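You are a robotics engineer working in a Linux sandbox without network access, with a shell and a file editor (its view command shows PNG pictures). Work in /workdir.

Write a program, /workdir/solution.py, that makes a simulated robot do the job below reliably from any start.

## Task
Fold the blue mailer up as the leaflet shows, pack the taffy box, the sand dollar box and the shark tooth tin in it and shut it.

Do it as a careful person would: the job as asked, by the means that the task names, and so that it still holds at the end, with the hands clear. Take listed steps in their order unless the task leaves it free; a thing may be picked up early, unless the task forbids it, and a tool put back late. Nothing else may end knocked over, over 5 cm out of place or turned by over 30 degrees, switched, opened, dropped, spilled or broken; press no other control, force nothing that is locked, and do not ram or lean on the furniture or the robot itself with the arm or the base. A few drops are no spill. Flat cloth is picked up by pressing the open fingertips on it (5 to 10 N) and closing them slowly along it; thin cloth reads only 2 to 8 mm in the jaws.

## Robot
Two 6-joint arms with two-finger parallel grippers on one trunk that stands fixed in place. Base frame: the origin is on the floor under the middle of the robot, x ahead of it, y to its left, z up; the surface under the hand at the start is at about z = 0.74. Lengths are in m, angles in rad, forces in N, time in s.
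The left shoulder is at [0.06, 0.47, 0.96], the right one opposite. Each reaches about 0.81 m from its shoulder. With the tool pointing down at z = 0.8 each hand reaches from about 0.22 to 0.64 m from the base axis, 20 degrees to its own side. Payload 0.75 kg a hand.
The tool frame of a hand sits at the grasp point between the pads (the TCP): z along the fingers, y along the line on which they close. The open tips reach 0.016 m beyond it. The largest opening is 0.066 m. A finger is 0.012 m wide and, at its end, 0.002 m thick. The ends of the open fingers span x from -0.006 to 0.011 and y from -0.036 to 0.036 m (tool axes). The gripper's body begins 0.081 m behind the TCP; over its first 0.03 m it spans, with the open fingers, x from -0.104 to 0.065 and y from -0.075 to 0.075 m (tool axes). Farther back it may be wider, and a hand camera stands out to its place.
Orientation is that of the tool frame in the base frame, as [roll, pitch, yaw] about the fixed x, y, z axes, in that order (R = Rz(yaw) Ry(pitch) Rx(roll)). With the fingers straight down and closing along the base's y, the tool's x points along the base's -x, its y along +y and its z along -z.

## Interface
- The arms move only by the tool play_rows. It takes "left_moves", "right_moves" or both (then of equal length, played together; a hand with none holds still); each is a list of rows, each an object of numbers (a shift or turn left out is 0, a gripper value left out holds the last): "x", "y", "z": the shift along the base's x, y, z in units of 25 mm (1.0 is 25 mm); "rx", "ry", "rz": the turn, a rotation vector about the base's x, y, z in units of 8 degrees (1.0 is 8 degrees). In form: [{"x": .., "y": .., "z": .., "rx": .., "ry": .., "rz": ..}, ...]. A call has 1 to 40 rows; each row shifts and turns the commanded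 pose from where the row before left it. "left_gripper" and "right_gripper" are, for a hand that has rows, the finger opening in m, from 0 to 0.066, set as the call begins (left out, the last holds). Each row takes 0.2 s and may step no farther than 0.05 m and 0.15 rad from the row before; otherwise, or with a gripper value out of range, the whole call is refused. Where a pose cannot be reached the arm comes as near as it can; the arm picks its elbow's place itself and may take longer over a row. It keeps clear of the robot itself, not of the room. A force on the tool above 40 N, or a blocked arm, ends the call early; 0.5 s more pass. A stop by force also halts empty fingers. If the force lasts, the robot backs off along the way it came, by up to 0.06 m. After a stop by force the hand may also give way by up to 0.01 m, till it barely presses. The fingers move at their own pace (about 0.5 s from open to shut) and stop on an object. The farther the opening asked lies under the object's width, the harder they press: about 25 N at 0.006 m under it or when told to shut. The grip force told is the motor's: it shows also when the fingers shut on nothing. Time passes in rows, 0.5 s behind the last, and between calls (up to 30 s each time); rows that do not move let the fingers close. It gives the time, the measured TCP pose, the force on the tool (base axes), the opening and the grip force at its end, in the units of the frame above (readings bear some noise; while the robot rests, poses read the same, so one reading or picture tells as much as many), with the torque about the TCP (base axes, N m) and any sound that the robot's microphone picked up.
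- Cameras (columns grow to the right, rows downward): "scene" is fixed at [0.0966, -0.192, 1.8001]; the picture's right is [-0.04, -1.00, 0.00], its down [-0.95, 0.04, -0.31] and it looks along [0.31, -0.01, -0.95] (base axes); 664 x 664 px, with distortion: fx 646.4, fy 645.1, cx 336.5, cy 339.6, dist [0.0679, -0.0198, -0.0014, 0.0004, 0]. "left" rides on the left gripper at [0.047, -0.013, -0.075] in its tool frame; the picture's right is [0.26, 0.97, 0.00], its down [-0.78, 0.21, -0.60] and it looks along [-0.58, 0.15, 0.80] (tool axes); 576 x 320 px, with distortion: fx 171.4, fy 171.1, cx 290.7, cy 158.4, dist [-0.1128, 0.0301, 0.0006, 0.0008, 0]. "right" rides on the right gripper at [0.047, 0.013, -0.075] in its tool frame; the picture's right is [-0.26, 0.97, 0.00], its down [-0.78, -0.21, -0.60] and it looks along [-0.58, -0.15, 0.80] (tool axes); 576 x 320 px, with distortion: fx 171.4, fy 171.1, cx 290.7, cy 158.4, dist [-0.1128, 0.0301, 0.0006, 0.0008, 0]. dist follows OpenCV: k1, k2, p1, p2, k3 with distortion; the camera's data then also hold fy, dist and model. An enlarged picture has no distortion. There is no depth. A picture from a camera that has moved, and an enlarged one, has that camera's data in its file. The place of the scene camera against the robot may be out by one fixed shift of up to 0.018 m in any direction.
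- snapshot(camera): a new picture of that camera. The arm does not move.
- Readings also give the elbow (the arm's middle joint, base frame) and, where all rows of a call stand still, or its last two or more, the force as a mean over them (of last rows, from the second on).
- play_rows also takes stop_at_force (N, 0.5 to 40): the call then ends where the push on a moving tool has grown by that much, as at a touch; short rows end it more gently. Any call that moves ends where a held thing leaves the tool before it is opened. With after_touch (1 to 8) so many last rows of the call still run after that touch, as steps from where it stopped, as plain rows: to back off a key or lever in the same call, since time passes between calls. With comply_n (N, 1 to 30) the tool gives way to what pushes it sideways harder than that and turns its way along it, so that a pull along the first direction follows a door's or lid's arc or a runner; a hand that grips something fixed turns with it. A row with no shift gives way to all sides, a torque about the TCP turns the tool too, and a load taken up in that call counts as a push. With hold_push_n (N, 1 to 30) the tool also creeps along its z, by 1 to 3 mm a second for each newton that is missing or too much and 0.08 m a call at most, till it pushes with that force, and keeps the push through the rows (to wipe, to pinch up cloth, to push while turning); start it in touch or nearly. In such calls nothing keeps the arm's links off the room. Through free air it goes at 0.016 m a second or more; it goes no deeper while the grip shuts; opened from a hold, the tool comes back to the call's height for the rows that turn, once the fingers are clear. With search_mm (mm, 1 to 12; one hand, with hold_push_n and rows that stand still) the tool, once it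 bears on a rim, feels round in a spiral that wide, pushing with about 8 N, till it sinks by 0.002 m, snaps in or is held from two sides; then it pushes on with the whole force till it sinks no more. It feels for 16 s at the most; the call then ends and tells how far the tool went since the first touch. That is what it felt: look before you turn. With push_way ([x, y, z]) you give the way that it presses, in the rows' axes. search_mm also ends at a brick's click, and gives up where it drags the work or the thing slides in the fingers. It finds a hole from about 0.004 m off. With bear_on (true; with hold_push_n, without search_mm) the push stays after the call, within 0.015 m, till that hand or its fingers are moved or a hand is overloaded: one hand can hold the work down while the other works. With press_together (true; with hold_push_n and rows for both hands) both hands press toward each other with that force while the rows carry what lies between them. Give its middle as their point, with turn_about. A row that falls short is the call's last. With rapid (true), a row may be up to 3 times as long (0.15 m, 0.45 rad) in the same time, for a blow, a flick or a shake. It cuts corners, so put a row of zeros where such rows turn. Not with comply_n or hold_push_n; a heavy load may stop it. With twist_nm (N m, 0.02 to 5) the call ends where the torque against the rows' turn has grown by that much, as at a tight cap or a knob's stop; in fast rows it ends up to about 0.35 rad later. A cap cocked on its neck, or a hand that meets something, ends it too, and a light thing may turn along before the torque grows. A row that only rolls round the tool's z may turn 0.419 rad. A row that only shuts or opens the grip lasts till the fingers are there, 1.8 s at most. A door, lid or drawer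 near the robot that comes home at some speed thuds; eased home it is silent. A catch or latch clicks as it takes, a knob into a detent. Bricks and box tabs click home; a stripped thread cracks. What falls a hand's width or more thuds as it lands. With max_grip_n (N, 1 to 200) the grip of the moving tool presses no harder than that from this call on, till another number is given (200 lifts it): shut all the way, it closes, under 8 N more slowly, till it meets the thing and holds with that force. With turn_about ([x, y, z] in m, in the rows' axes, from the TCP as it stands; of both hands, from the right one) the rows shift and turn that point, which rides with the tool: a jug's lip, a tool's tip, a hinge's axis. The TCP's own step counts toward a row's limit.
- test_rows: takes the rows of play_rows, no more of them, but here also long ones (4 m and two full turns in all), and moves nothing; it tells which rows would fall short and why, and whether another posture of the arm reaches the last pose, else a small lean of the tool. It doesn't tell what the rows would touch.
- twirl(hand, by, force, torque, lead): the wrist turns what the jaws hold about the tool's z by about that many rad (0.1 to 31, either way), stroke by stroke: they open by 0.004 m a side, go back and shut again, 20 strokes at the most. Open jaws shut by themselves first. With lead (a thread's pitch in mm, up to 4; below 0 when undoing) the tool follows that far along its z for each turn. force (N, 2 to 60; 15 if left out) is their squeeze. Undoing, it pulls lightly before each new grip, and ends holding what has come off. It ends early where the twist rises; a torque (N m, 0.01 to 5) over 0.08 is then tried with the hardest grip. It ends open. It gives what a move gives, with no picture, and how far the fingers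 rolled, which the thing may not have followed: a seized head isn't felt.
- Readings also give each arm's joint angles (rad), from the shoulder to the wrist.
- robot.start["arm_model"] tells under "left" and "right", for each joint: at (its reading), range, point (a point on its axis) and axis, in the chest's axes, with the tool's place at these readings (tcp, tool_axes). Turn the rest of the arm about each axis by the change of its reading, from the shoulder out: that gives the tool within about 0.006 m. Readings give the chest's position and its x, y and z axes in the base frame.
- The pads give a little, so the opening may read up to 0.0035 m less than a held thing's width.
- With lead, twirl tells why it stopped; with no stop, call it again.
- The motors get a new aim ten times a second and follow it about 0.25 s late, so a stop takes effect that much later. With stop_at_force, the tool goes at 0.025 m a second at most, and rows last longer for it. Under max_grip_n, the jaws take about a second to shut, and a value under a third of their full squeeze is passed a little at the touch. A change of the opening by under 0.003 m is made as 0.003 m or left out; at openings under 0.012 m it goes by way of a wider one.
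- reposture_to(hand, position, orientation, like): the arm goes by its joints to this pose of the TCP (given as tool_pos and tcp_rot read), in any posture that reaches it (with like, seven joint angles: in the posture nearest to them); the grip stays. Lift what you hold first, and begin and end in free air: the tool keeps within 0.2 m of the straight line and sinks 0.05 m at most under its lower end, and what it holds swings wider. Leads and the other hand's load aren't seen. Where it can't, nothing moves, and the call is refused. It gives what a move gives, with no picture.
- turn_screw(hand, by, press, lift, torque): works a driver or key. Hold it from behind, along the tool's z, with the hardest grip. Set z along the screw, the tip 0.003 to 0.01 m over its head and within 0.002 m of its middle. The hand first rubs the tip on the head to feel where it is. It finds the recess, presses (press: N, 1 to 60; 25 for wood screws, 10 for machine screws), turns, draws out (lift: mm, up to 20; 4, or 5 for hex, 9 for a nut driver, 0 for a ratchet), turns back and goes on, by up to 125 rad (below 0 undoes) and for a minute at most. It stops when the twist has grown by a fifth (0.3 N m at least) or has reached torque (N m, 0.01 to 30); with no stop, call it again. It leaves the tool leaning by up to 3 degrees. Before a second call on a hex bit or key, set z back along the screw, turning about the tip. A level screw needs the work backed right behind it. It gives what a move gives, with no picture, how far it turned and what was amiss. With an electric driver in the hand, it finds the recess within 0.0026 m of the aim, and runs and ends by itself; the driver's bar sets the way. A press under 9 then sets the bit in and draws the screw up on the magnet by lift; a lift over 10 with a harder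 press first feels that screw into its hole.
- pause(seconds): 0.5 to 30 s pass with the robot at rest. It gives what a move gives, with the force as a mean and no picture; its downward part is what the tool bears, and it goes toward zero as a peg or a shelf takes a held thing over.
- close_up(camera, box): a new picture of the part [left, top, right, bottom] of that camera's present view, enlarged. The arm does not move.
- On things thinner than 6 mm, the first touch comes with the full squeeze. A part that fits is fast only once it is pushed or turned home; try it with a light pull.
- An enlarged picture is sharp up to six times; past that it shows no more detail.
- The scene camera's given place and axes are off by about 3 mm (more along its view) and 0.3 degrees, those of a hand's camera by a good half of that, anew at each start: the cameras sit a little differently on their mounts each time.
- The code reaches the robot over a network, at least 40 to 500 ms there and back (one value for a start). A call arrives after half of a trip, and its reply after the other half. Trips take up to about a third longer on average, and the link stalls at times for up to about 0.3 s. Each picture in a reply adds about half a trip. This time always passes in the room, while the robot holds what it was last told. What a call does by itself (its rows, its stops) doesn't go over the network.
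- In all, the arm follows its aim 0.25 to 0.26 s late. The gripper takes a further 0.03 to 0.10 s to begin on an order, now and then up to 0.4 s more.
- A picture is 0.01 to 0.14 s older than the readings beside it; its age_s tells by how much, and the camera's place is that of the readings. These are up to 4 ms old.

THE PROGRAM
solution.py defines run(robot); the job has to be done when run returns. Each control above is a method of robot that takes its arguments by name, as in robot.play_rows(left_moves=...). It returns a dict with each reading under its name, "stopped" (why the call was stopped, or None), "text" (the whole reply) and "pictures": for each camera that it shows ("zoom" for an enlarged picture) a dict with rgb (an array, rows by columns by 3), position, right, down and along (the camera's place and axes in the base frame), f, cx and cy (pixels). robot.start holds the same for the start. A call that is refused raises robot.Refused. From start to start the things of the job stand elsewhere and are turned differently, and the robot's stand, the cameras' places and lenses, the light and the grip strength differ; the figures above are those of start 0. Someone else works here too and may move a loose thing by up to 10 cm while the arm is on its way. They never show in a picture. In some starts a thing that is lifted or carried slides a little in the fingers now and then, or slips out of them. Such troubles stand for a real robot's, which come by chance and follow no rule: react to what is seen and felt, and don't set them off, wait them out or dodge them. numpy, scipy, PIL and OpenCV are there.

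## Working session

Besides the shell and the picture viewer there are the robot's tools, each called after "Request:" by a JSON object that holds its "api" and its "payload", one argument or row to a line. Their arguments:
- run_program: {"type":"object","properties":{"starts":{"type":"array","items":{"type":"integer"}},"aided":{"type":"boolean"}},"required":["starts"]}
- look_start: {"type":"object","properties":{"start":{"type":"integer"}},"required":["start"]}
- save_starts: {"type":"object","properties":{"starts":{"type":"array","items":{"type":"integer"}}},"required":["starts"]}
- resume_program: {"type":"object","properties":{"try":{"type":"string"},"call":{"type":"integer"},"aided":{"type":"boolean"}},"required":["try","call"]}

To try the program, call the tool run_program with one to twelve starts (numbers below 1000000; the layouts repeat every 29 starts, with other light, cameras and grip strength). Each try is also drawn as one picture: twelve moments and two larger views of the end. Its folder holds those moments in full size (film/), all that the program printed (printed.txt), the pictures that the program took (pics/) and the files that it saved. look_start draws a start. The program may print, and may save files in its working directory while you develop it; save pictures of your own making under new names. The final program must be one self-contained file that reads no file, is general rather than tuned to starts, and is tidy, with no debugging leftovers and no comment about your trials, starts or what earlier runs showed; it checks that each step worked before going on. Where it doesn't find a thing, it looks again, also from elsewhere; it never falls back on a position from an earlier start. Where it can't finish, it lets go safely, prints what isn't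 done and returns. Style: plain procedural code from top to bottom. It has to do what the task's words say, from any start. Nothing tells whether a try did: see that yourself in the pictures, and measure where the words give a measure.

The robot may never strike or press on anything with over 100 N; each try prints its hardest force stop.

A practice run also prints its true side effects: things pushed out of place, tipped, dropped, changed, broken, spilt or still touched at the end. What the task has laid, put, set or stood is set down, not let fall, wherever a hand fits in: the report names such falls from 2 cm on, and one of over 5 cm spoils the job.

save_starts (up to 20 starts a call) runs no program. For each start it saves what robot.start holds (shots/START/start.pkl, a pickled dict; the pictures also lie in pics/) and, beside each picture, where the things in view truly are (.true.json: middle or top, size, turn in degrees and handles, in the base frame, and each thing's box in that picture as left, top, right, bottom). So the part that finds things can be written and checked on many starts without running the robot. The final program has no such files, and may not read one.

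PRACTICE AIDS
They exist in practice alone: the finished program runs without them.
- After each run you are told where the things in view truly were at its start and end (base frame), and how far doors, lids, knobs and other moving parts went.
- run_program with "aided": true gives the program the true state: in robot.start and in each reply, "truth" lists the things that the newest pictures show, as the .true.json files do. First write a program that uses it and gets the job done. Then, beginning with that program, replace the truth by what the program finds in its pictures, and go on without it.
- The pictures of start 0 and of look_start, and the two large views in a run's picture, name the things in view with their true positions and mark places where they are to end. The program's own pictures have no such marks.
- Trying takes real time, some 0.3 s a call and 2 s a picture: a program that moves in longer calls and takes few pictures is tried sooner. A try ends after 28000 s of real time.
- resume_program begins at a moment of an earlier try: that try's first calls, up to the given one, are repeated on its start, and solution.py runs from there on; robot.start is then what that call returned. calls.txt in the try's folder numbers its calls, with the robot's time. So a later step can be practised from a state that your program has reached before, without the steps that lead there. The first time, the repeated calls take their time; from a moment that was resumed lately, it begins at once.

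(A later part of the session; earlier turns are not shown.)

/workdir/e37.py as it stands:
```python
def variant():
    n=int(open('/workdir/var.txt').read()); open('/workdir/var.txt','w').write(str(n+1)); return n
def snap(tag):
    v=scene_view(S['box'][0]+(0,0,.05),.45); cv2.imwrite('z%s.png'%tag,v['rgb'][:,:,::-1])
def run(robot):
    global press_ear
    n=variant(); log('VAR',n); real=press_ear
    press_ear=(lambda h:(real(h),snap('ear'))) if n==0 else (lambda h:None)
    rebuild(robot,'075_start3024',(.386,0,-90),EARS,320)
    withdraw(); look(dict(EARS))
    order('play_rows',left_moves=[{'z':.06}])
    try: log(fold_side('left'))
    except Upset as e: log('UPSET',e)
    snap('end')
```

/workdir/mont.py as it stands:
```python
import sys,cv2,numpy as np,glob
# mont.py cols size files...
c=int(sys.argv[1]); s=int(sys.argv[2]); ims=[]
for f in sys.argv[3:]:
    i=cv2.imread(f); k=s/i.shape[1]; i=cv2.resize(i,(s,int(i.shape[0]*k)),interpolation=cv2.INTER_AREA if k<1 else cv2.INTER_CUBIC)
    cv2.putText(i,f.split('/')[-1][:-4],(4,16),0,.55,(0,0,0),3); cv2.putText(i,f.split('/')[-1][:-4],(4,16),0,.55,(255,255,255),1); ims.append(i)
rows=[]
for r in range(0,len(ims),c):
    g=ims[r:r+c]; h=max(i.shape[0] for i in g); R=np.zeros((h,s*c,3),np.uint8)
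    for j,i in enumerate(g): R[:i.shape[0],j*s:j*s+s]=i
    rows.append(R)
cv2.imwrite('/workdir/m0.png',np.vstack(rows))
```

```bash
cd /workdir && cat head.py core.py act.py start.py main.py
```

```text
"""Fold the blue mailer up, pack the taffy box, the sand dollar box and the shark tooth tin in it, and shut it.

The flat blank serves to calibrate the arms and the cameras. After each step a model of the mailer's panels is fitted
to the pictures, and a step that has not worked is done again. The mailer's frame has u to its right, v toward its lid
and w upward from the middle of its floor, in mm; hinge angles are in degrees from flat.
"""
from contextlib import suppress

import cv2
import numpy as np
from scipy.ndimage import map_coordinates
from scipy.spatial import ConvexHull
from scipy.spatial.transform import Rotation

S = {}
SIDE = {"left": 1, "right": -1}
OTHER = {"left": "right", "right": "left"}
TABLE = 0.74
OPEN = 0.066
UP = np.array([0, 0, 1.0])
DOWN = np.diag([-1.0, 1.0, -1.0])
UPPER, BEND = np.hypot(0.0596, 0.3), np.arctan2(0.0596, 0.3)
LINKS = np.array([[0, 0, 0], [0.0596, 0, 0.3], [0, 0, 0.2], [0, 0, 0.1], [0, 0, 0.105], [0, 0, 0.095]])
STIFFNESS = np.array([90.0, 265, 227, 40, 80, 30])
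NO_PUSH = np.zeros(3)


class Upset(Exception):
    """A step has gone wrong and may be tried again."""


class GiveUp(Exception):
    """A step can't be done."""


def rot(v):
    return cv2.Rodrigues(np.array(v, float))[0]


def rotvec(R):
    return Rotation.from_matrix(R).as_rotvec()


def about(axis, degrees):
    return rot(np.eye(3)["xyz".index(axis)] * np.radians(degrees))


def unit(v):
    return np.array(v, float) / np.linalg.norm(v)


def aim(z, x):
    """Tool axes with the fingers along z and the camera's side toward x."""
    z = unit(z)
    x = unit(np.array(x, float) - z * np.dot(x, z))
    return np.array([x, np.cross(z, x), z]).T


def shoulder(hand):
    return np.array([0.06, 0.47 * SIDE[hand], 0.96])


def links(hand, q):
    """Places of the joints and of the TCP, and the tool's axes."""
    points, R = [shoulder(hand)], np.eye(3)
    for axis, angle, link in zip((2, 1, 1, 2, 1, 2), q, LINKS):
        R = R @ rot(np.eye(3)[axis] * angle)
        points.append(points[-1] + R @ link)
    return np.array(points), R


def forward(hand, q):
    points, R = links(hand, q)
    return points[-1], R


def inverse(hand, p, R, near=None):
    wrist = p - 0.2 * R[:, 2] - shoulder(hand)
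    d = min(np.linalg.norm(wrist), UPPER + 0.2999)
    q1 = np.arctan2(wrist[1], wrist[0])
    lean = np.arctan2(np.hypot(wrist[0], wrist[1]), wrist[2])
    q2 = lean - np.arccos((UPPER ** 2 + d * d - 0.09) / (2 * UPPER * d)) - BEND
    q3 = lean + np.arccos((0.09 + d * d - UPPER ** 2) / (0.6 * d)) - q2
    M = (rot([0, 0, q1]) @ rot([0, q2 + q3, 0])).T @ R
    q = np.array([q1, q2, q3, np.arctan2(M[1, 2], M[0, 2]), np.arccos(np.clip(M[2, 2], -1, 1)),
                  np.arctan2(M[2, 1], -M[2, 0])])
    if near is None:
        return q
    both = [q, q + [0, 0, 0, np.pi, -2 * q[4], np.pi]]
    for c in both:
        c[[3, 5]] = near[[3, 5]] + (c[[3, 5]] - near[[3, 5]] + np.pi) % (2 * np.pi) - np.pi
    return min(both, key=lambda c: np.abs(c - near).sum())


def true_pose(hand, q, error=None):
    """Where the tool truly is at these joint readings; error: joint offsets, base shift and turn."""
    e = S["error"][hand] if error is None else error
    p, R = forward(hand, q + e[:6])
    Q = rot(e[9:12])
    return shoulder(hand) + e[6:9] + Q @ (p - shoulder(hand)), Q @ R


def joints_for(hand, p, R, near=None):
    e = S["error"][hand]
    Q = rot(e[9:12]).T
    return inverse(hand, shoulder(hand) + Q @ (p - shoulder(hand) - e[6:9]), Q @ R, near) - e[:6]


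def read_pose(hand):
    reply = S["reply"]
    return np.array(reply[hand + "_tool_pos"]), Rotation.from_euler("xyz", reply[hand + "_tcp_rot"]).as_matrix()


def read_joints(hand):
    q = np.array(S["reply"][hand + "_joint angles"])[[0, 1, 3, 4, 5, 6]]
    q[[0, 3, 5]] *= -SIDE[hand]
    return inverse(hand, *read_pose(hand), near=q)


def where(hand):
    return true_pose(hand, read_joints(hand))


def lag(hand, q, way):
    """How far the joints rest from their command: sag, and friction against the way they last moved."""
    points = links(hand, q)[0]
    reach = np.linalg.norm(points[4, :2] - points[0, :2])
    load = 0.45 + 1.45 * reach
    sag = np.array([0, 0.94 * load, 0.38, 0, 0, 0])
    friction = np.array([0.10, 0.70 * load, 0.42, 0.18, 0.22, 0.16])
    return np.radians(sag - friction * way)


def give(hand, q, push):
    """How far the soft joints have to be commanded beyond q for the fingertips to push with that force."""
    points, R = links(hand, q)
    across = [-np.sin(q[0]), np.cos(q[0]), 0]
    forearm = unit(points[4] - points[3])
    axes = np.array([[0, 0, 1], across, across, forearm, R @ [np.sin(q[5]), np.cos(q[5]), 0], R[:, 2]])
    return np.cross(axes, points[-1] + 0.016 * R[:, 2] - points[:-1]) @ push / STIFFNESS


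def between(a, b, t):
    """A way point is a place, axes and, if given, the force that the fingertips exert there."""
    a, b = (*a, NO_PUSH), (*b, NO_PUSH)
    return a[0] + t * (b[0] - a[0]), rot(t * rotvec(b[1] @ a[1].T)) @ a[1], a[2] + t * (b[2] - a[2])


def rows_for(paths, step, turn):
    """Rows that take the hands' true poses through their way points, and the state after each row."""
    rows = {hand: [] for hand in paths}
    states = {hand: [] for hand in paths}
    now = {hand: S["arm"][hand] for hand in paths}
    for i in range(max(len(path) for path in paths.values())):
        ends = {hand: (now[hand]["goal"], path[min(i, len(path) - 1)]) for hand, path in paths.items()}
        n = max(max(np.linalg.norm(b[0] - a[0]) / step, np.linalg.norm(rotvec(b[1] @ a[1].T)) / turn)
                for a, b in ends.values())
        n = max(1, int(np.ceil(n - 1e-6)))
        for k in range(1, n + 1):
            for hand, (a, b) in ends.items():
                old, goal = now[hand], between(a, b, k / n)
                q = joints_for(hand, *goal[:2], near=old["q"])
                q = q + give(hand, q, goal[2])
                ahead = q - old["trail"]
                way = np.clip(old["way"] + 0.75 * ahead / np.radians(0.12), -1, 1)
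                command = forward(hand, q - lag(hand, q, way))
                shift, spin = command[0] - old["command"][0], rotvec(command[1] @ old["command"][1].T)
                over = max(1, np.linalg.norm(shift) / 0.0495, np.linalg.norm(spin) / 0.148)
                shift, spin = shift / over, spin / over
                command = (old["command"][0] + shift, rot(spin) @ old["command"][1])
                now[hand] = {"goal": goal, "q": q, "trail": q - 0.25 * ahead, "way": way, "command": command}
                states[hand].append(now[hand])
                values = np.r_[shift / 0.025, np.degrees(spin) / 8]
                rows[hand].append(dict(zip(("x", "y", "z", "rx", "ry", "rz"), map(float, values))))
    return rows, states


def order(control, **args):
    S["reply"] = getattr(S["robot"], control)(**args)
    S["heard"] += [line for line in S["reply"]["text"].splitlines() if line.startswith("heard")]
    return S["reply"]


def move(paths, step=0.03, turn=0.11, grip=None, **options):
    """Play way points (true poses in the base frame)."""
    rows, states = rows_for(paths, step, turn)
    count = len(next(iter(rows.values())))
    for first in range(0, count, 40):
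        args = {hand + "_moves": rows[hand][first:first + 40] for hand in paths}
        args.update({hand + "_gripper": float(width) for hand, width in (grip or {}).items()})
        reply = order("play_rows", **args, **options)
        if reply["stopped"] or any("out of reach" in key for key in reply):
            for hand in SIDE if reply["stopped"] else paths:
                rest_here(hand)
            if reply["stopped"]:
                raise Upset(reply["stopped"])
            return
        for hand in paths:
            state = states[hand][first:first + 40][-1]
            S["arm"][hand] = dict(state, trail=state["q"])


def rest_here(hand, command=None):
    """Go on from where the hand is; a command that isn't known is estimated, till the next swing."""
    q = read_joints(hand)
    if command is None:
        command = forward(hand, q - lag(hand, q, 0.3))
        S["adrift"].add(hand)
    S["arm"][hand] = {"goal": where(hand), "q": q, "trail": q, "way": np.zeros(6), "command": command}


def trim(*hands):
    """In free air: let the next move start from where the joints have come to rest."""
    for hand in hands:
        S["arm"][hand] = dict(S["arm"][hand], trail=read_joints(hand))


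def swing(hand, p, R):
    """Go by the joints, which also makes the commanded pose known."""
    q = joints_for(hand, p, R)
    p, R = forward(hand, q)
    like = q * [-SIDE[hand], 1, 1, -SIDE[hand], 1, -SIDE[hand]]
    order("reposture_to", hand=hand, position=p.tolist(), like=np.insert(like, 2, 0).tolist(),
          orientation=Rotation.from_matrix(R).as_euler("xyz").tolist())
    S["adrift"].discard(hand)
    rest_here(hand, None if S["reply"]["stopped"] else (p, R))


SHUT_TIP = (3, 0, 15)
WORK = np.array([0.385, 0, TABLE])


def at(point, R, tip=SHUT_TIP, push=(0, 0, 0)):
    """Way point with the tool's point tip at a point of the mailer's frame (both mm); R and push in its axes."""
    centre, M = S["box"]
    return centre + M @ (np.array(point, float) - R @ tip) / 1000, M @ R, M @ np.array(push, float)


def local(p):
    return S["box"][1].T @ (p - S["box"][0]) * 1000


def tip_at(hand, tip=SHUT_TIP):
    p, R = where(hand)
    return local(p + R @ tip / 1000)


def heading(azimuth, elevation):
    a, e = np.radians([azimuth, elevation])
    return np.array([np.cos(a) * np.cos(e), np.sin(a) * np.cos(e), -np.sin(e)])


def chisel(azimuth, elevation, side):
    """Fingers one behind the other; the camera is on their left (side 1) or right (side -1)."""
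    return aim(heading(azimuth, elevation), side * heading(azimuth + 90, 0))


def rear_tip(side, width):
    return 3, -side * (500 * width + 0.5), 15


def glide(goals, grip=None):
    """Go through free air, by the joints, without sinking under the straight line."""
    paths = {}
    spans = {hand: (S["arm"][hand]["q"], joints_for(hand, *goal[:2])) for hand, goal in goals.items()}
    n = 2 + int(max(np.abs(b - a).max() for a, b in spans.values()) / 0.11)
    for hand, (a, b) in spans.items():
        poses = [true_pose(hand, a + (b - a) * t) for t in np.linspace(0, 1, n + 1)]
        line = np.linspace(poses[0][0][2], poses[-1][0][2], n + 1)
        paths[hand] = [(p + UP * max(0, z - p[2]), R) for (p, R), z in zip(poses, line)][1:]
    return move(paths, step=0.045, turn=0.14, grip=grip)


def press(paths, **options):
    """A move against the work, which a stop by force merely cuts short."""
    with suppress(Upset):
        move(paths, **options)


def raised(pose, height):
    return pose[0] + UP * height, pose[1]


def rise(hand, height=0.07, back=0.0):
    p, R = where(hand)
    if len(S["arm"][hand]["goal"]) > 2 and np.any(S["arm"][hand]["goal"][2]):
        move({hand: [(p + UP * 0.002, R)]})
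    trim(hand)
    move({hand: [(p + UP * height - R[:, 2] * back, R)]})


def glance(expected=None):
    """Make sure that the mailer still lies about where it was last seen."""
    centre, M = S["box"]
    look(expected)
    if np.linalg.norm(S["box"][0] - centre) > 0.015 or abs(yaw_of(S["box"][1] @ M.T)) > 6:
        raise Upset("the mailer has moved")


def confirm(expected, least):
    """Whether hinges have at least these angles; if they don't seem to, look again from elsewhere."""
    reached = lambda: all(S["angles"][name] > angle for name, angle in least.items())
    look(expected)
    if not reached():
        withdraw(44)
        look(expected)
    return reached()


def hold(hand, point, R, height=0.08):
    """Press on the mailer with the shut fingers."""
    S["holder"] = hand
    glide({hand: raised(at(point, R), height)}, grip={hand: 0})
    glance()
    move({hand: [raised(at(point, R), 0.008)]})
    trim(hand)
    move({hand: [at(point, R, push=-force * UP) for force in (0, 2.5, 7, 12, 17)]}, step=0.004)
    show('hold', hand)  #dev


def arc(hinge, out, radius, degrees):
    a = np.radians(degrees)
    return np.array([*hinge, 1.5]) + radius * (np.cos(a) * np.array([*out, 0]) + np.sin(a) * UP)


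def wait(seconds):
    order("pause", seconds=seconds)


def on_flap(hinge, out, degrees, radius, R, tip=SHUT_TIP, force=0, inward=0, gap=1.5):
    """Way point with the fingertip pushing on the outer face of a flap that stands at that angle."""
    a, o = np.radians(degrees), np.array([*out, 0.0])
    along, across = np.cos(a) * o + np.sin(a) * UP, np.cos(a) * UP - np.sin(a) * o
    return at(arc(hinge, out, radius, degrees) - gap * across, R, tip, force * across - inward * along)


def jaws(hand, width, force=200):
    return order("play_rows", **{hand + "_moves": [{}], hand + "_gripper": width}, max_grip_n=force)[hand + "_grip_width"]


def begin(robot):
    S.update(robot=robot, reply=robot.start, arm={}, adrift=set(), heard=[], angles={}, items={}, held=None, holder=None,
             balance={}, error={"left": np.zeros(18), "right": np.zeros(18), "scene": np.zeros(6)})
    S["scene"] = as_view("scene", robot.start["pictures"]["scene"])
    for hand in SIDE:
        rest_here(hand)


def lookout(hand, lean=30):
    """High over the hand's own side of the table, with its camera turned toward the middle."""
    s = SIDE[hand]
    R = aim(heading(-90 * s, 90 - lean), (0, s, 0))
    return np.array([0.39, 0.36 * s, 1.16]) + 0.2 * R[:, 2], R


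def withdraw(lean=30):
    glide({hand: lookout(hand, lean) for hand in SIDE}, grip={hand: OPEN for hand in SIDE})
    for hand in sorted(S["adrift"]):
        swing(hand, *lookout(hand, lean))


def survey(leans=(-14, 10, 30)):
    views = []
    for lean in leans:
        withdraw(lean)
        wait(0.5)
        views += [hand_view(hand) for hand in SIDE]
    return views + [scene_view(np.array([0.44, 0, TABLE]), 1.1)]


def close_views(hand):
    """Views of the flat blank from poses of the hand that are spread widely."""
    s, random, views = SIDE[hand], np.random.default_rng(1), []
    middle = np.clip(S["box"][0] + S["box"][1] @ (0, 0.04, 0), (0.36, -0.06, 0), (0.4, 0.06, 1))
    while len(views) < 9:
        p = middle + random.uniform((-0.08, 0.04 * s - 0.1, 0.06), (0.08, 0.04 * s + 0.1, 0.13))
        lean = np.radians(random.uniform(0, 40)) * heading(random.uniform(0, 360), 0)
        R = rot(lean) @ about("z", -s * random.uniform(-15, 85)) @ DOWN
        q = inverse(hand, p, R)
        if q[2] > 0.3 and 0.45 < q[4] < 2 and abs(q[3]) < 1.4 and abs(q[5]) < 2.3 and 0.28 < p[0] - 0.2 * R[0, 2] < 0.5:
            glide({hand: (p, R)})
            wait(0.5)
            views.append(hand_view(hand))
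    glide({hand: lookout(hand)})
    return views


def find_blank():
    """Find the blank and calibrate the arms and the cameras on it."""
    for _ in range(3):
        views = survey()
        S["balance"] = {name: white_balance([view for view in views if view["name"] == name]) for name in S["error"]}
        views = [as_view(view["name"], view) for view in views]
        S["box"] = search_mailer([corrected(view) for view in views], {}, (0.38, 0), 0.25, range(-180, 180, 15))
        if len(calibrate(views, (0.03, 0.025, 0.02, 0.012, 0.008, 0.005))[0]) < 300:
            continue
        for hand in SIDE:
            rest_here(hand, S["arm"][hand]["command"])
            views += close_views(hand)
        keep('cal', views)  #dev
        miss, matches = calibrate(views, (0.03, 0.025, 0.02, 0.015, 0.012, 0.008, 0.005, 0.003, 0.003))
        for hand in SIDE:
            rest_here(hand, S["arm"][hand]["command"])
        S['gauge'] = flat_truth(S['robot'].T)[0] - S['box'][0] if S['robot'].T else 0  #dev
        log('cal', offby(), np.median(miss).round(2), (miss > 1.5).mean().round(3), sorted(len(m[0]) for m in matches)[:5])  #dev
        if np.median(miss) < 0.55 and sum(len(match[0]) < 30 for match in matches) <= 3:
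            return views[:7]
    raise GiveUp("finding the blank")


def let_go():
    """Take the hands off whatever they touch and out of the way; a held item goes back to where it lay."""
    held, S["held"] = S["held"], None
    for hand in sorted(SIDE, key=lambda hand: hand == S["holder"]):
        rest_here(hand, S["arm"][hand]["command"])
        if held and held[1] == hand and in_fingers(*held[:2]):
            rise(hand, max(0.01, TABLE + 0.1 - where(hand)[0][2]))
            put_down(*held)
        elif where(hand)[0][2] < TABLE + 0.2:
            jaws(hand, min(OPEN, S["reply"][hand + "_grip_width"] + 0.008))
            rise(hand, 0.02, 0.08)
    withdraw()


def insist(what, *steps):
    """Do the steps till the last one tells that they have worked."""
    if skip(): return  #dev
    upset = False
    for _ in range(5):
        log('STEP', what)  #dev
        try:
            if upset:
                let_go()
                look({name: S["angles"][name] for name in loose_hinges()})
            upset = False
            if [step() for step in steps][-1]:
                ckpt(what)  #dev
                return
            log('NOT DONE', what)  #dev
        except (Upset, S["robot"].Refused) as trouble:
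            log('UPSET', what, trouble)  #dev
            print(what + ":", trouble)
            upset = True
    raise GiveUp(what)


def find_all():
    views = [coloured(view) for view in find_blank()]
    for name in ITEMS:
        S["items"][name] = find_item(name, views, REGION)
        log(' ', name, itemoff(name))  #dev
        locate(name)
    S["table"] = bare_table(views)
    return True


def run(robot):
    resume(robot)  #dev
    try:
        insist("finding the things", find_all)
        had = dict(S["items"]); S["items"].update({n: (np.zeros(3), 0) for n in ITEMS if had.get(n) is None and S['skip'] > 3})  #dev
        for name in sorted(ITEMS, key=lambda name: S["items"][name][0][0]):
            if S['skip'] > 3: S["items"] = had  #dev
            insist("setting the " + name + " aside", lambda: park(name))
        insist("laying the blank out", withdraw, look, lay_out)
        insist("folding the front wall", fold_front)
        insist("folding the back wall", fold_back)
        for hand in ("right", "left"):
            insist("folding the " + hand + " ears", face_robot, lambda: fold_ears(hand))
        for hand in SIDE:
            insist("folding the " + hand + " side", face_robot, lambda: fold_side(hand))
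        insist("creasing the tuck flap", face_robot, lambda: crease_tuck("left"))
        for hand in SIDE:
            insist("folding the " + hand + " wing", face_robot, lambda: fold_wing(hand))
        for name in ITEMS:
            insist("packing the " + name, face_robot, lambda: pack(name))
        insist("shutting the lid", face_robot, shut)
    except GiveUp as step:
        log('GIVE UP', step)  #dev
        print("Not done:", step, "and the steps after it")
        with suppress(Upset, robot.Refused):
            let_go()
```

```bash
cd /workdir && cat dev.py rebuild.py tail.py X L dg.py
```

```text
import pickle, os, glob, time
np.set_printoptions(precision=4,suppress=True,linewidth=200)
ASSIST=False; UNTIL=None
class Done(Exception): pass
def log(*a):
    with open('log.txt','a') as f: print(*a,file=f)
class Counted:
    def __init__(s,r,n=0): s.r=r; s.n=n; s.start=r.start; s.Refused=r.Refused; s.last=None; s.T={x['name']:dict(x,n=n) for x in r.start.get('truth',[])}
    def __getattr__(s,k):
        f=getattr(s.r,k)
        def g(**kw):
            s.n+=1; r=f(**kw); s.last=r; s.T.update({x['name']:dict(x,n=s.n) for x in r.get('truth',[])})
            if r.get('stopped'): log('  STOP call',s.n,r['stopped'][:110])
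            for line in r.get('text','').split('\n'):
                if any(w in line.lower() for w in ('sound','click','heard','thud','microph')): log('  TEXT',s.n,line[:140])
            for q in r:
                if 'out of reach' in q: log('  SHORT call',s.n,q[:5],r[q])
            return r
        return g
def ckpt(name):
    if 'DRY' in globals(): return
    wait(.5); S['stage']=S.get('stage',0)+1
    d={k:v for k,v in S.items() if k not in('robot','scene','views')}; d['n']=S['robot'].n; d['T']=S['robot'].T; d['scene']=slim(S['scene']); d['views']=[slim(v) for v in S.get('views',[])]
    r=S['reply']; pickle.dump(d,open('ck_%d_%.1f_%.3f.pkl'%(d['n'],r['clock'],r['left_tool_pos'][0]),'wb')); log('CKPT',name,d['n'],'t=%.0f'%r['clock'])
    if UNTIL and UNTIL in name: raise Done
def resume(robot):
    """begin, or pick up the checkpoint that matches robot.start"""
    r=robot.start
    if r.get('clock',0)<1: begin(Counted(robot)); S['skip']=0; return
    fs=sorted(glob.glob('/workdir/runs/*/ck_*_%.1f_%.3f.pkl'%(r['clock'],r['left_tool_pos'][0])))
    if not fs:
        log('inexact',r['clock'],r['left_tool_pos'])
        fs=sorted(glob.glob('/workdir/runs/0[5-9]*/ck_*_*_*.pkl')+glob.glob('/workdir/runs/1*/ck_*_*_*.pkl'),key=lambda f:-abs(float(f.split('_')[-2])-r['clock'])-300*abs(float(f.split('_')[-1][:-4])-r['left_tool_pos'][0]))
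    d=pickle.load(open(fs[-1],'rb')); S.update(d); S['robot']=Counted(robot,d['n']); S['robot'].T=d['T']; S['reply']=r; S['skip']=d['stage']
    log('RESUMED',fs[-1])
def skip():
    S['skip']-=1; return S['skip']>=0
def tdict(r): return {x['name']:x for x in r.get('truth',[])}
UV={'':(0,0),' right inner wall':(181.3,0),' left inner wall':(-181.3,0),' right wall top':(149.8,0),' left wall top':(-149.8,0),' right outer wall':(117.4,0),' left outer wall':(-117.4,0),' left front ear':(-107.3,-79.1),' right front ear':(107.3,-79.1),' left back ear':(-107.3,79.1),' right back ear':(107.3,79.1)}
def flat_truth(T):
    m=T['blue mailer']
    k=[n for n in UV if 'blue mailer'+n in T and T['blue mailer'+n].get('n')==m.get('n') and T['blue mailer'+n]['centre'][2]<.7445 and abs(T['blue mailer'+n].get('now',0))<3]
    if len(k)<4: return np.array([*m['centre'][:2],.74]),about('z',m['yaw'])
    A=np.array([UV[n] for n in k])/1000@[1,1j]; B=np.array([T['blue mailer'+n]['centre'][:2] for n in k])@[1,1j]
    a=np.angle(((B-B.mean())*np.conj(A-A.mean())).sum()); c=B.mean()-A.mean()*np.exp(1j*a)
    return np.array([c.real,c.imag,.74]),about('z',np.degrees(a))
SHORT={'front wall':'F','back wall':'B','lid':'Lid','tuck flap':'Tuck'}; MINE={'front':'F','back':'B','lid':'Lid','tuck':'Tuck'}
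for s_,n_ in (('l','left'),('r','right')):
    for a_,b_ in (('front ear','FE'),('back ear','BE'),('outer wall','O'),('wall top','T'),('inner wall','I'),('lid wing','W')): SHORT[n_+' '+a_]=s_+b_; MINE[n_+' '+a_.replace('lid ','')]=s_+b_
def tangles(T=None):
    return {SHORT[n[12:]]:t['now'] for n,t in (S['robot'].T if T is None else T).items() if 'now' in t and n[12:] in SHORT}
def boxoff():
    T=S['robot'].T
    if 'blue mailer' not in T: return np.zeros(3)
    c,M=flat_truth(T); return np.r_[local(c-S.get('gauge',0))[:2],(yaw_of(M)-yaw_of(S['box'][1])+180)%360-180]
def offby(): return 'box(%.0f %.0f y%.0f)'%tuple(boxoff())
def changes():
    A=tangles(); old=S.get('shown',{}); d={k:v for k,v in A.items() if abs(v-old.get(k,0))>2.5}; S['shown']={**old,**d}
    return ' '.join('%s=%.0f'%kv for kv in sorted(d.items()))
def show(tag,h,tip=(3,0,15)):
    tip=np.array(tip)/1000; p,R=where(h); g,Rg=S['arm'][h]['goal'][:2]; r=S['reply']; m=S['robot'].T.get('blue mailer',{})
    log('  ',tag,h[0],'tip',local(p+R@tip).round().astype(int),'d',(local(p+R@tip)-local(g+Rg@tip)).round().astype(int),'F',(S['box'][1].T@r[h+'_contact_force']).round().astype(int),'w%.0f'%(r[h+'_grip_width']*1e3),offby(),'t%s'%m['tilt'] if m.get('tilt') else '',changes())
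def slim(v): return {k:x for k,x in v.items() if not (isinstance(x,np.ndarray) and x.shape==v['rgb'].shape[:2])}
def keep(name,views,**more):
    S['k']=S.get('k',0)+1
    pickle.dump(dict(balance=S['balance'],views=[slim(v) for v in views],box=S.get('box'),angles=dict(S['angles']),error=dict(S['error']),truth=dict(S['robot'].T),gauge=S.get('gauge',0),n=S['robot'].n,**more),open('v%02d_%s.pkl'%(S['k'],name),'wb'))
def report(box,misfits,changed,loose):
    names=changed+[n for n in loose if n not in changed]
    A=tangles(); d=boxoff(); moved=local(box[0])[:2]
    err={n:S['angles'].get(n,0)-A[MINE[n]] for n in S['angles'] if MINE[n] in A}
    bad=bool(A) and (np.hypot(*d[:2])>6 or abs(d[2])>3 or any(abs(err.get(n,0))>15 for n in changed))
    log('  LOOK %d'%S['k'],'FAIL'*int(bad),'err(%.1f %.1f y%.1f)'%tuple(d),'moved %.0f'%np.hypot(*moved),'mis',' '.join('%.3g'%m for m in misfits),' '.join('%s=%.0f(%+.0f)'%(MINE[n],S['angles'][n],err.get(n,np.nan)) for n in names if n in changed or abs(err.get(n,0))>6))
    if bad and ASSIST:
        c,M=flat_truth(S['robot'].T); S['box']=c-S['gauge'],M; S['angles'].update({n:A[MINE[n]] for n in S['angles'] if MINE[n] in A})
def itemoff(name):
    t=S['robot'].T.get(name); f=S['items'].get(name)
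    if not t or not f: return 'no truth' if f else 'NOT FOUND'
    p=180 if name==TAFFY else 90
    return 'err %s y%.0f'%(((np.array(t['centre'])-S['gauge']-f[0])[:2]*1e3).round(),0 if name==TIN else (t['yaw']-f[1]+p/2)%p-p/2)
def truthof(name):
    t=S['robot'].T.get(name)
    if not t: return ''
    c,M=flat_truth(S['robot'].T); return 'at %s yaw %.0f tilt %s'%((M.T@(np.array(t['centre'])-c)*1e3).round(),(t.get('yaw',0)-yaw_of(M)+45)%90-45,t.get('tilt'))
import json
def pic(f):
    d=json.load(open(f[:-4]+'.json')); d={k:(np.array(v) if isinstance(v,list) else v) for k,v in d.items()}
    d['rgb']=cv2.imread(f)[:,:,::-1].copy(); n=f.split('_')[-1][:-4]; n='scene' if n=='zoom' else n
    return as_view(n,d)
def rebuild(robot,r,box,angles,n=0):
    """state of a try of the final build, from its pictures"""
    r='/workdir/runs/'+r
    S.update(robot=Counted(robot,n),reply=robot.start,adrift=set(),heard=[],items={},held=None,holder=None,skip=0,gauge=0,balance={},arm={h:{'q':None} for h in SIDE},angles={},error={"left": np.zeros(18), "right": np.zeros(18), "scene": np.zeros(6)})
    S['scene']=pic(r+'/pics/000_scene.png')
    c='/workdir/cal_%s.pkl'%r.split('/')[-1]
    if not os.path.exists(c):
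        fs=sorted(glob.glob(r+'/pics/*.png'))[3:28]; views=[pic(f) for f in fs]
        S['balance']={c:white_balance([v for v in views[:7] if v['name']==c]) for c in S['error']}; views=[as_view(v['name'],v) for v in views]
        S["box"] = search_mailer([corrected(view) for view in views[:7]], {}, (0.38, 0), 0.25, range(-180, 180, 15))
        calibrate(views[:7], (0.03, 0.025, 0.02, 0.012, 0.008, 0.005))
        calibrate(views, (0.03, 0.025, 0.02, 0.015, 0.012, 0.008, 0.005, 0.003, 0.003))
        pickle.dump((S['balance'],S['error'],S['box']),open(c,'wb'))
    S['balance'],S['error'],S['flat']=pickle.load(open(c,'rb'))
    S['box']=np.array([box[0],box[1],TABLE]),about('z',box[2]); S['angles']=dict(angles)
    if robot.start:
        for h in SIDE: rest_here(h)
EARS={'front':84,'back':82,'lid':-21,**{s+e:86 for s in SIDE for e in (' front ear',' back ear')}}


_run=run
def run(robot):
    try: _run(robot)
    except Done: return
    if 'DRY' not in globals(): S['robot'].pause(seconds=30); look(); log('END',tangles().get('Lid'),tangles().get('Tuck'))
#!/bin/bash
# X n: the rolling part of the last n runs
cd /workdir; for d in $(ls -d runs/* | tail -$1); do echo $d; grep -E "${2:-VAR|roll|click|eased|off l tip .-8|UPSET|True|False}" $d/log.txt | sed -E 's/ +/ /g; s/ w[0-9]+//' | cut -c1-140; grep -A12 Traceback $d/printed.txt | tail -4; done
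#!/bin/bash
ls -d /workdir/runs/* | sort -V | tail -${1:-1} | head -1
# digest of run logs: dg.py runs/055*
import sys,re,numpy as np
for r in sys.argv[1:]:
    print('==',r); step=''; ins=[]
    for l in open(r+'/log.txt'):
        l=l.rstrip()
        if l.startswith('STEP'): step=l[5:]; continue
        why=''
        if re.search('UPSET|NOT DONE|SHORT|FAIL|GIVE|thud|NOT FOUND',l): why='!'
        m=re.search(r'd \[([^\]]*)\] F \[([^\]]*)\] w\d+ box\((\S+) (\S+) y(\S+)\) (t\d+)?',l)
        if m and 'slid' not in l:
            d,F=[np.array(x.split(),float) for x in m.groups()[:2]]
            if np.linalg.norm(F)>33: why+='F'
            if np.linalg.norm(d)>13 and 'eased' not in l: why+='d'
            if m[6] and int(m[6][1:])>2: why+='t'
            if (np.hypot(float(m[3]),float(m[4]))>9 or abs(float(m[5]))>4) and not re.search('tuck15|  off',l): why+='b'
        m=re.search(r'(\w+) \w+ inside (\S+) .* at \[([^\]]*)\] yaw (\S+) tilt (\S+)',l)
        if m: ins.append('%s %s [%s] y%s t%s'%(m[1][:2],m[2],' '.join(m[3].replace('.','').split()),m[4],m[5]))
        if l.startswith('END'): ins.append(l)
        if why: print('  ',why,step[-14:],'|',re.sub(r'\s+',' ',l)[:150])
    print('   ',' | '.join(ins))
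```

```bash
cd /workdir && echo -n 0 > var.txt && ./B rebuild.py e37.py && python3 -m py_compile solution.py && echo ok
```

```text
ok
```

Request:
{"api": "resume_program", "payload": {
  "try": "075_start3024",
  "call": 320,
  "aided": true
}}

```text
start 3024: the program ran to its end; ended at 574 s after 71 calls; force stops 0; side effects: none; picture: runs/085_start3024/film.png
truly, at the start (base frame, m): blue mailer middle [0.331, -0.031, 0.741], turned -69.0 degrees; taffy box middle [0.614, 0.269, 0.748], turned -145.0 degrees; blue mailer inside top [0.335, -0.029, 0.743], turned -69.0 degrees; sand dollar box middle [0.57, -0.139, 0.748], turned 23.0 degrees; shark tooth tin middle [0.486, -0.273, 0.748], turned -151.0 degrees; blue mailer right inner wall middle [0.396, -0.2, 0.741], turned to -0.0 degrees (shut 90.0, open 0.0); blue mailer right wall top middle [0.384, -0.171, 0.741], turned to -0.0 degrees (shut 90.0, open 0.0); blue mailer right outer wall middle [0.373, -0.141, 0.741], turned to -0.0 degrees (shut 90.0, open 0.0); blue mailer right front ear middle [0.295, -0.159, 0.741], turned to -0.0 degrees (shut 90.0, open 0.0); blue mailer right back ear middle [0.443, -0.103, 0.741], turned to 0.0 degrees (shut 90.0, open 0.0); blue mailer left back ear middle [0.367, 0.098, 0.741], turned to 0.0 degrees (shut 90.0, open 0.0); blue mailer front wall middle [0.256, -0.059, 0.741], turned to 0.0 degrees (shut 90.0, open 0.0); blue mailer left outer wall middle [0.29, 0.079, 0.741], turned to -0.0 degrees (shut 90.0, open 0.0); blue mailer left wall top middle [0.278, 0.109, 0.741], turned to -0.0 degrees (shut 90.0, open 0.0); blue mailer left inner wall middle [0.267, 0.139, 0.741], turned to -0.0 degrees (shut 90.0, open 0.0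); blue mailer left lid wing middle [0.446, 0.117, 0.741], turned to 0.0 degrees (shut 90.0, open 0.0)
truly, at the end (base frame, m): blue mailer middle [0.383, -0.007, 0.741], turned -90.0 degrees; taffy box middle [0.368, 0.454, 0.748], turned 0.0 degrees; blue mailer inside top [0.387, -0.007, 0.743], turned -90.0 degrees; sand dollar box middle [0.364, -0.436, 0.748], turned 180.0 degrees; shark tooth tin middle [0.56, -0.347, 0.748], turned -130.0 degrees; blue mailer right lid wing middle [0.453, -0.106, 0.846], turned to 1.4 degrees (shut 90.0, open 0.0); blue mailer left lid wing middle [0.455, 0.091, 0.846], turned to 1.4 degrees (shut 90.0, open 0.0); blue mailer right inner wall middle [0.381, -0.188, 0.742], turned to -0.0 degrees (shut 90.0, open 0.0); blue mailer left wall top middle [0.383, 0.078, 0.8], turned to 83.8 degrees (shut 90.0, open 0.0); blue mailer right wall top middle [0.382, -0.157, 0.742], turned to -0.0 degrees (shut 90.0, open 0.0); blue mailer right back ear middle [0.412, -0.094, 0.77], turned to 84.0 degrees (shut 90.0, open 0.0); blue mailer left outer wall middle [0.383, 0.082, 0.771], turned to 89.5 degrees (shut 90.0, open 0.0); blue mailer right front ear middle [0.352, -0.092, 0.77], turned to 88.7 degrees (shut 90.0, open 0.0); blue mailer left inner wall middle [0.383, 0.075, 0.772], turned to 95.4 degrees (shut 90.0, open 0.0); blue mailer left back ear middle [0.413, 0.078, 0.77], turned to 89.4 degrees (shut 90.0, open 0.0); blue mailer right outer wall middle [0.382, -0.124, 0.742], turned to 0.0 degrees (shut 90.0, open 0.0)
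truly, parts that move: blue mailer right inner wall turns from 90 (shut) to 0 (open) degrees: -0 at the start, -0 to -0 on the way, -0 at the end; blue mailer right wall top turns from 90 (shut) to 0 (open) degrees: -0 at the start, -0 to -0 on the way, -0 at the end; blue mailer right outer wall turns from 90 (shut) to 0 (open) degrees: -0 at the start, -0 to 0.3 on the way, 0 at the end; blue mailer right front ear turns from 90 (shut) to 0 (open) degrees: -0 at the start, -0 to 89 on the way, 88.7 at the end; blue mailer right back ear turns from 90 (shut) to 0 (open) degrees: 0 at the start, 0 to 86.6 on the way, 84 at the end; blue mailer left back ear turns from 90 (shut) to 0 (open) degrees: 0 at the start, 0 to 91 on the way, 89.4 at the end; blue mailer front wall turns from 90 (shut) to 0 (open) degrees: 0 at the start, 0 to 88 on the way, 88 at the end; blue mailer left outer wall turns from 90 (shut) to 0 (open) degrees: -0 at the start, -0 to 90.5 on the way, 89.5 at the end
```

```bash
cd /workdir && cat $(./L)/log.txt | cut -c1-170; ls $(./L)
```

```text
VAR 0
  LOOK 1  err(3.9 -2.8 y-0.3) moved 3 mis 0.0199 1.38e+03 F=87(+nan) B=82(+nan) Lid=-19(+nan) lFE=86(-2) lBE=85(+2) rFE=86(-3) rBE=85(+1)
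  LOOK 2  err(3.8 -2.3 y-0.1) moved 0 mis 0.0169 1.06e+03 
   hold r tip [13 -5  4] d [1 0 1] F [-3  3 21] w0 box(3 -2 y-0)  B=81 F=86 Lid=-18 lBE=83 lFE=88 rBE=84 rFE=89
  LOOK 3  err(3.8 -2.7 y-0.3) moved 1 mis 0.0253 742 
   edge l tip [-208  -22    1] d [1 0 1] F [-10  -4   3] w66 box(4 -3 y-0)  
   pried l tip [-187  -22   48] d [5 0 4] F [-4  0 -4] w66 box(4 -3 y-0)  lI=37 lT=15
   let go l tip [-222  -22   28] d [1 0 3] F [1 1 5] w66 box(4 -3 y-0)  lI=17 lT=-1
   under l tip [-195  -20    5] d [2 2 2] F [-4 -4  6] w36 box(4 -3 y-0)  
   up l tip [-74 -23 103] d [ 2 -1  3] F [-7 -6  3] w36 box(4 -3 y-0)  lBE=88 lI=30 lO=83 lT=8
   off l tip [-170    0   64] d [0 0 2] F [-3 -6  4] w48 box(4 -3 y-0)  lBE=83 lI=19 lO=38 lT=1
  LOOK 4  err(4.1 -2.7 y0.0) moved 0 mis 0.0664 776 0.0664 776 lO=39(+1)
   o85 l tip [-95  -1  84] d [ 2 -1  3] F [-7 -7  4] w48 box(4 -3 y0)  lBE=87 lO=81
   roll70 l tip [-66  -4  66] d [ 2 -4 -3] F [-5 -5  7] w48 box(4 -3 y0)  lBE=90 lI=39 lO=90 lT=51
   rollear r tip [81 20 48] d [ 1 -6 -7] F [-2  0  9] w0 box(5 1 y2)  lI=35 lT=57
   rollheld l tip [-66  -4  66] d [ 3 -4 -3] F [-3 -3  6] w48 box(5 1 y2)  
   roll102 l tip [-67  -3  53] d [-2 -3 -5] F [-4 -5  8] w48 box(5 1 y2)  lI=44 lT=85
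   roll130 l tip [-47   2  29] d [-4  2 -1] F [-7 -5  6] w48 box(2 1 y2)  B=86 lI=39 lT=96
   pinch l tip [-74  -1  22] d [-1 -1 -3] F [10  7 -3] w40 box(-1 -1 y1)  lI=47
   pinch l tip [-78  -2  20] d [-1 -2 -2] F [ 4  3 -4] w28 box(1 -3 y0)  lI=59
  STOP call 370 stopped in row 2 (left hand): the held thing left the tool; the commanded pose is now the measured one
   pinch l tip [-81  -1  20] d [0 0 0] F [1 1 0] w21 box(2 -3 y-1)  lI=86 lT=79
  STOP call 371 stopped in row 2 (left hand): the held thing left the tool; the commanded pose is now the measured one
   pinch l tip [-82   0  19] d [0 0 0] F [-3 -2 -1] w11 box(5 -3 y0)  lI=106 lT=70
   hard l tip [-82   1  20] d [0 1 1] F [2 2 1] w8 box(6 -1 y0)  lI=110
   eased l tip [-83   1  18] d [2 1 2] F [ 5  4 23] w8 box(5 -2 y0)  lI=103 lT=78
   hard l tip [-83   2  20] d [2 2 3] F [2 1 0] w8 box(5 -1 y0)  B=82
  TEXT 379 heard: click
   eased l tip [-84   1  18] d [1 1 2] F [ 3  3 24] w8 box(4 -2 y0)  B=88 lI=96 lT=84
   off l tip [-85   0 101] d [0 0 1] F [ 1  2 -7] w39 box(5 -1 y0)  
  LOOK 5  err(3.9 -2.1 y0.2) moved 2 mis 0.0133 1.13e+03 lO=91(+1)
True
calls.txt
film
film.png
log.txt
pics
printed.txt
solution.py
v01_look.pkl
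v02_look.pkl
v03_look.pkl
v04_look.pkl
v05_look.pkl
zear.png
zend.png
```

Request:
{"api": "resume_program", "payload": {
  "try": "075_start3024",
  "call": 320,
  "aided": true
}}

```text
start 3024: the program ran to its end; ended at 596 s after 89 calls; force stops 0; side effects: none; picture: runs/086_start3024/film.png
truly, at the start (base frame, m): blue mailer middle [0.331, -0.031, 0.741], turned -69.0 degrees; taffy box middle [0.614, 0.269, 0.748], turned -145.0 degrees; blue mailer inside top [0.335, -0.029, 0.743], turned -69.0 degrees; sand dollar box middle [0.57, -0.139, 0.748], turned 23.0 degrees; shark tooth tin middle [0.486, -0.273, 0.748], turned -151.0 degrees; blue mailer right inner wall middle [0.396, -0.2, 0.741], turned to -0.0 degrees (shut 90.0, open 0.0); blue mailer right wall top middle [0.384, -0.171, 0.741], turned to -0.0 degrees (shut 90.0, open 0.0); blue mailer right outer wall middle [0.373, -0.141, 0.741], turned to -0.0 degrees (shut 90.0, open 0.0); blue mailer right front ear middle [0.295, -0.159, 0.741], turned to -0.0 degrees (shut 90.0, open 0.0); blue mailer right back ear middle [0.443, -0.103, 0.741], turned to 0.0 degrees (shut 90.0, open 0.0); blue mailer left back ear middle [0.367, 0.098, 0.741], turned to 0.0 degrees (shut 90.0, open 0.0); blue mailer front wall middle [0.256, -0.059, 0.741], turned to 0.0 degrees (shut 90.0, open 0.0); blue mailer left outer wall middle [0.29, 0.079, 0.741], turned to -0.0 degrees (shut 90.0, open 0.0); blue mailer left wall top middle [0.278, 0.109, 0.741], turned to -0.0 degrees (shut 90.0, open 0.0); blue mailer left inner wall middle [0.267, 0.139, 0.741], turned to -0.0 degrees (shut 90.0, open 0.0); blue mailer left lid wing middle [0.446, 0.117, 0.741], turned to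 0.0 degrees (shut 90.0, open 0.0)
truly, at the end (base frame, m): blue mailer middle [0.379, -0.016, 0.741], turned -94.0 degrees; taffy box middle [0.368, 0.454, 0.748], turned 0.0 degrees; blue mailer inside top [0.383, -0.016, 0.743], turned -94.0 degrees; sand dollar box middle [0.364, -0.436, 0.748], turned 180.0 degrees; blue mailer right lid wing middle [0.458, -0.121, 0.842], turned to 1.3 degrees (shut 90.0, open 0.0); blue mailer left lid wing middle [0.473, 0.075, 0.842], turned to 1.3 degrees (shut 90.0, open 0.0); blue mailer left wall top middle [0.388, 0.108, 0.791], turned to 39.1 degrees (shut 90.0, open 0.0); blue mailer left inner wall middle [0.386, 0.081, 0.803], turned to 69.3 degrees (shut 90.0, open 0.0); blue mailer tuck flap middle [0.503, -0.026, 0.907], turned to 1.1 degrees (shut 90.0, open 0.0); blue mailer right back ear middle [0.406, -0.106, 0.773], turned to 83.8 degrees (shut 90.0, open 0.0); blue mailer right inner wall middle [0.365, -0.197, 0.742], turned to 0.1 degrees (shut 90.0, open 0.0); blue mailer lid middle [0.466, -0.023, 0.842], turned to -20.3 degrees (shut 90.0, open 0.0); blue mailer right front ear middle [0.341, -0.099, 0.77], turned to 88.4 degrees (shut 90.0, open 0.0); blue mailer left outer wall middle [0.387, 0.09, 0.764], turned to 51.9 degrees (shut 90.0, open 0.0); blue mailer right wall top middle [0.367, -0.165, 0.742], turned to 0.1 degrees (shut 90.0, open 0.0); blue mailer left back ear middle [0.42, 0.069, 0.773], turned to 83.4 degrees (shut 90.0, open 0.0)
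truly, parts that move: blue mailer right inner wall turns from 90 (shut) to 0 (open) degrees: -0 at the start, -0 to 0.1 on the way, 0.1 at the end; blue mailer right wall top turns from 90 (shut) to 0 (open) degrees: -0 at the start, -0 to 0.1 on the way, 0.1 at the end; blue mailer right outer wall turns from 90 (shut) to 0 (open) degrees: -0 at the start, -0 to 0.4 on the way, 0.4 at the end; blue mailer right front ear turns from 90 (shut) to 0 (open) degrees: -0 at the start, -0 to 89 on the way, 88.4 at the end; blue mailer right back ear turns from 90 (shut) to 0 (open) degrees: 0 at the start, 0 to 84.3 on the way, 83.8 at the end; blue mailer left back ear turns from 90 (shut) to 0 (open) degrees: 0 at the start, 0 to 90.1 on the way, 83.4 at the end; blue mailer front wall turns from 90 (shut) to 0 (open) degrees: 0 at the start, 0 to 86.6 on the way, 86.4 at the end; blue mailer left outer wall turns from 90 (shut) to 0 (open) degrees: -0 at the start, -0 to 90.4 on the way, 51.9 at the end
```

```bash
cd /workdir && cat $(./L)/log.txt | cut -c1-170; python3 mont.py 2 600 runs/085_start3024/zear.png runs/085_start3024/zend.png runs/086_start3024/zend.png
```

```text
VAR 1
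  LOOK 1  err(3.9 -2.8 y-0.3) moved 3 mis 0.0192 1.39e+03 F=87(+nan) B=82(+nan) Lid=-19(+nan) lFE=86(-2) lBE=85(+1) rFE=86(-3) rBE=85(+1)
  LOOK 2  err(3.8 -2.2 y-0.1) moved 0 mis 0.0169 1.07e+03 
   hold r tip [14 -5  4] d [2 0 1] F [-1  0 24] w0 box(3 -2 y-0)  B=80 F=86 Lid=-18 lBE=83 lFE=88 rBE=84 rFE=89
  LOOK 3  err(3.7 -2.5 y-0.4) moved 1 mis 0.0258 742 
   edge l tip [-208  -22    1] d [1 0 1] F [-10  -2   2] w66 box(4 -2 y-0)  
   pried l tip [-187  -21   48] d [5 1 4] F [-5  0 -3] w66 box(4 -3 y-0)  lI=37 lT=15
   let go l tip [-222  -21   29] d [1 1 4] F [1 0 4] w66 box(4 -2 y-0)  lI=16 lT=1
   under l tip [-194  -21    6] d [3 1 2] F [-3 -4  5] w36 box(4 -2 y-0)  
   up l tip [-74 -24 103] d [ 2 -2  3] F [-7 -5  4] w36 box(4 -3 y-0)  lBE=88 lI=29 lO=82 lT=10
   off l tip [-170    0   64] d [0 0 2] F [-4 -6  6] w48 box(4 -3 y-0)  lBE=83 lI=18 lO=38 lT=3
  LOOK 4  err(4.3 -2.5 y-0.0) moved 0 mis 0.0571 777 0.0571 777 lO=39(+1)
   o85 l tip [-95  -1  85] d [ 1 -1  4] F [-5 -6  4] w48 box(4 -3 y-0)  lBE=87 lO=81
   roll70 l tip [-66  -4  67] d [ 2 -4 -1] F [-5 -4  6] w48 box(4 -3 y-0)  lBE=90 lI=39 lO=90 lT=48
   rollheld l tip [-66  -4  67] d [ 2 -4 -1] F [-5 -4  6] w48 box(4 -3 y-0)  
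   roll102 l tip [-68  -4  54] d [-2 -4 -4] F [-5 -4  7] w48 box(4 -3 y-0)  lI=72 lT=62
   roll130 l tip [-47   2  29] d [-4  2 -1] F [-7 -5  5] w48 box(3 -3 y-0)  lO=87 lT=65
   pinch l tip [-74  -1  24] d [-1 -1 -1] F [ 9  5 -2] w39 box(0 -4 y-1)  lI=78 lT=67
   pinch l tip [-77  -2  21] d [ 0 -2 -1] F [11  7 -4] w30 box(1 -4 y-1)  lI=86
   pinch l tip [-81  -2  19] d [ 0 -2  0] F [11  7 -4] w20 box(2 -4 y-0)  lI=97 lT=70
  STOP call 365 stopped in row 2 (left hand): the held thing left the tool; the commanded pose is now the measured one
   pinch l tip [-86  -2  19] d [0 0 0] F [-6 -3 -1] w10 box(1 -4 y-0)  lI=109 lO=90
   hard l tip [-86  -2  19] d [0 0 0] F [-3 -2  2] w8 box(2 -4 y-0)  
   eased l tip [-85  -2  18] d [ 0 -2  2] F [-5 -3 26] w8 box(3 -4 y-0)  
   hard l tip [-80   3  23] d [5 3 6] F [-1 -1  0] w8 box(7 2 y-1)  lI=115 lT=65
   eased l tip [-81   3  22] d [4 3 6] F [ 8  5 26] w8 box(7 1 y-1)  lI=112 lT=68
   hard l tip [-82   3  23] d [3 3 6] F [3 2 1] w8 box(6 3 y-0) t1 lI=116 lT=64
   eased l tip [-83   2  20] d [2 2 4] F [-1  0 25] w8 box(5 2 y-0)  lI=114 lT=66
   hard l tip [-83   2  21] d [2 2 4] F [-2 -1  0] w8 box(5 3 y-0)  lI=117 lT=63
   eased l tip [-83   2  20] d [2 2 4] F [ 5  4 26] w8 box(5 2 y-0)  
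   hard l tip [-82   3  22] d [3 3 5] F [4 3 0] w8 box(5 3 y-1) t1 
   eased l tip [-83   1  18] d [2 1 2] F [ 0  1 24] w8 box(4 2 y-1)  
   off l tip [-138    1   96] d [2 0 0] F [ 5  8 -7] w48 box(14 -5 y-4)  lBE=83 lI=69 lO=52 lT=39
  LOOK 5  err(3.7 -2.3 y-0.1) moved 11 mis 0.025 1.23e+03 lO=48(-3) Lid=-34(-14)
  LOOK 6  err(4.6 -2.6 y0.5) moved 1 mis 0.0231 1.19e+03 lO=52(+0) Lid=-34(-14)
False
```

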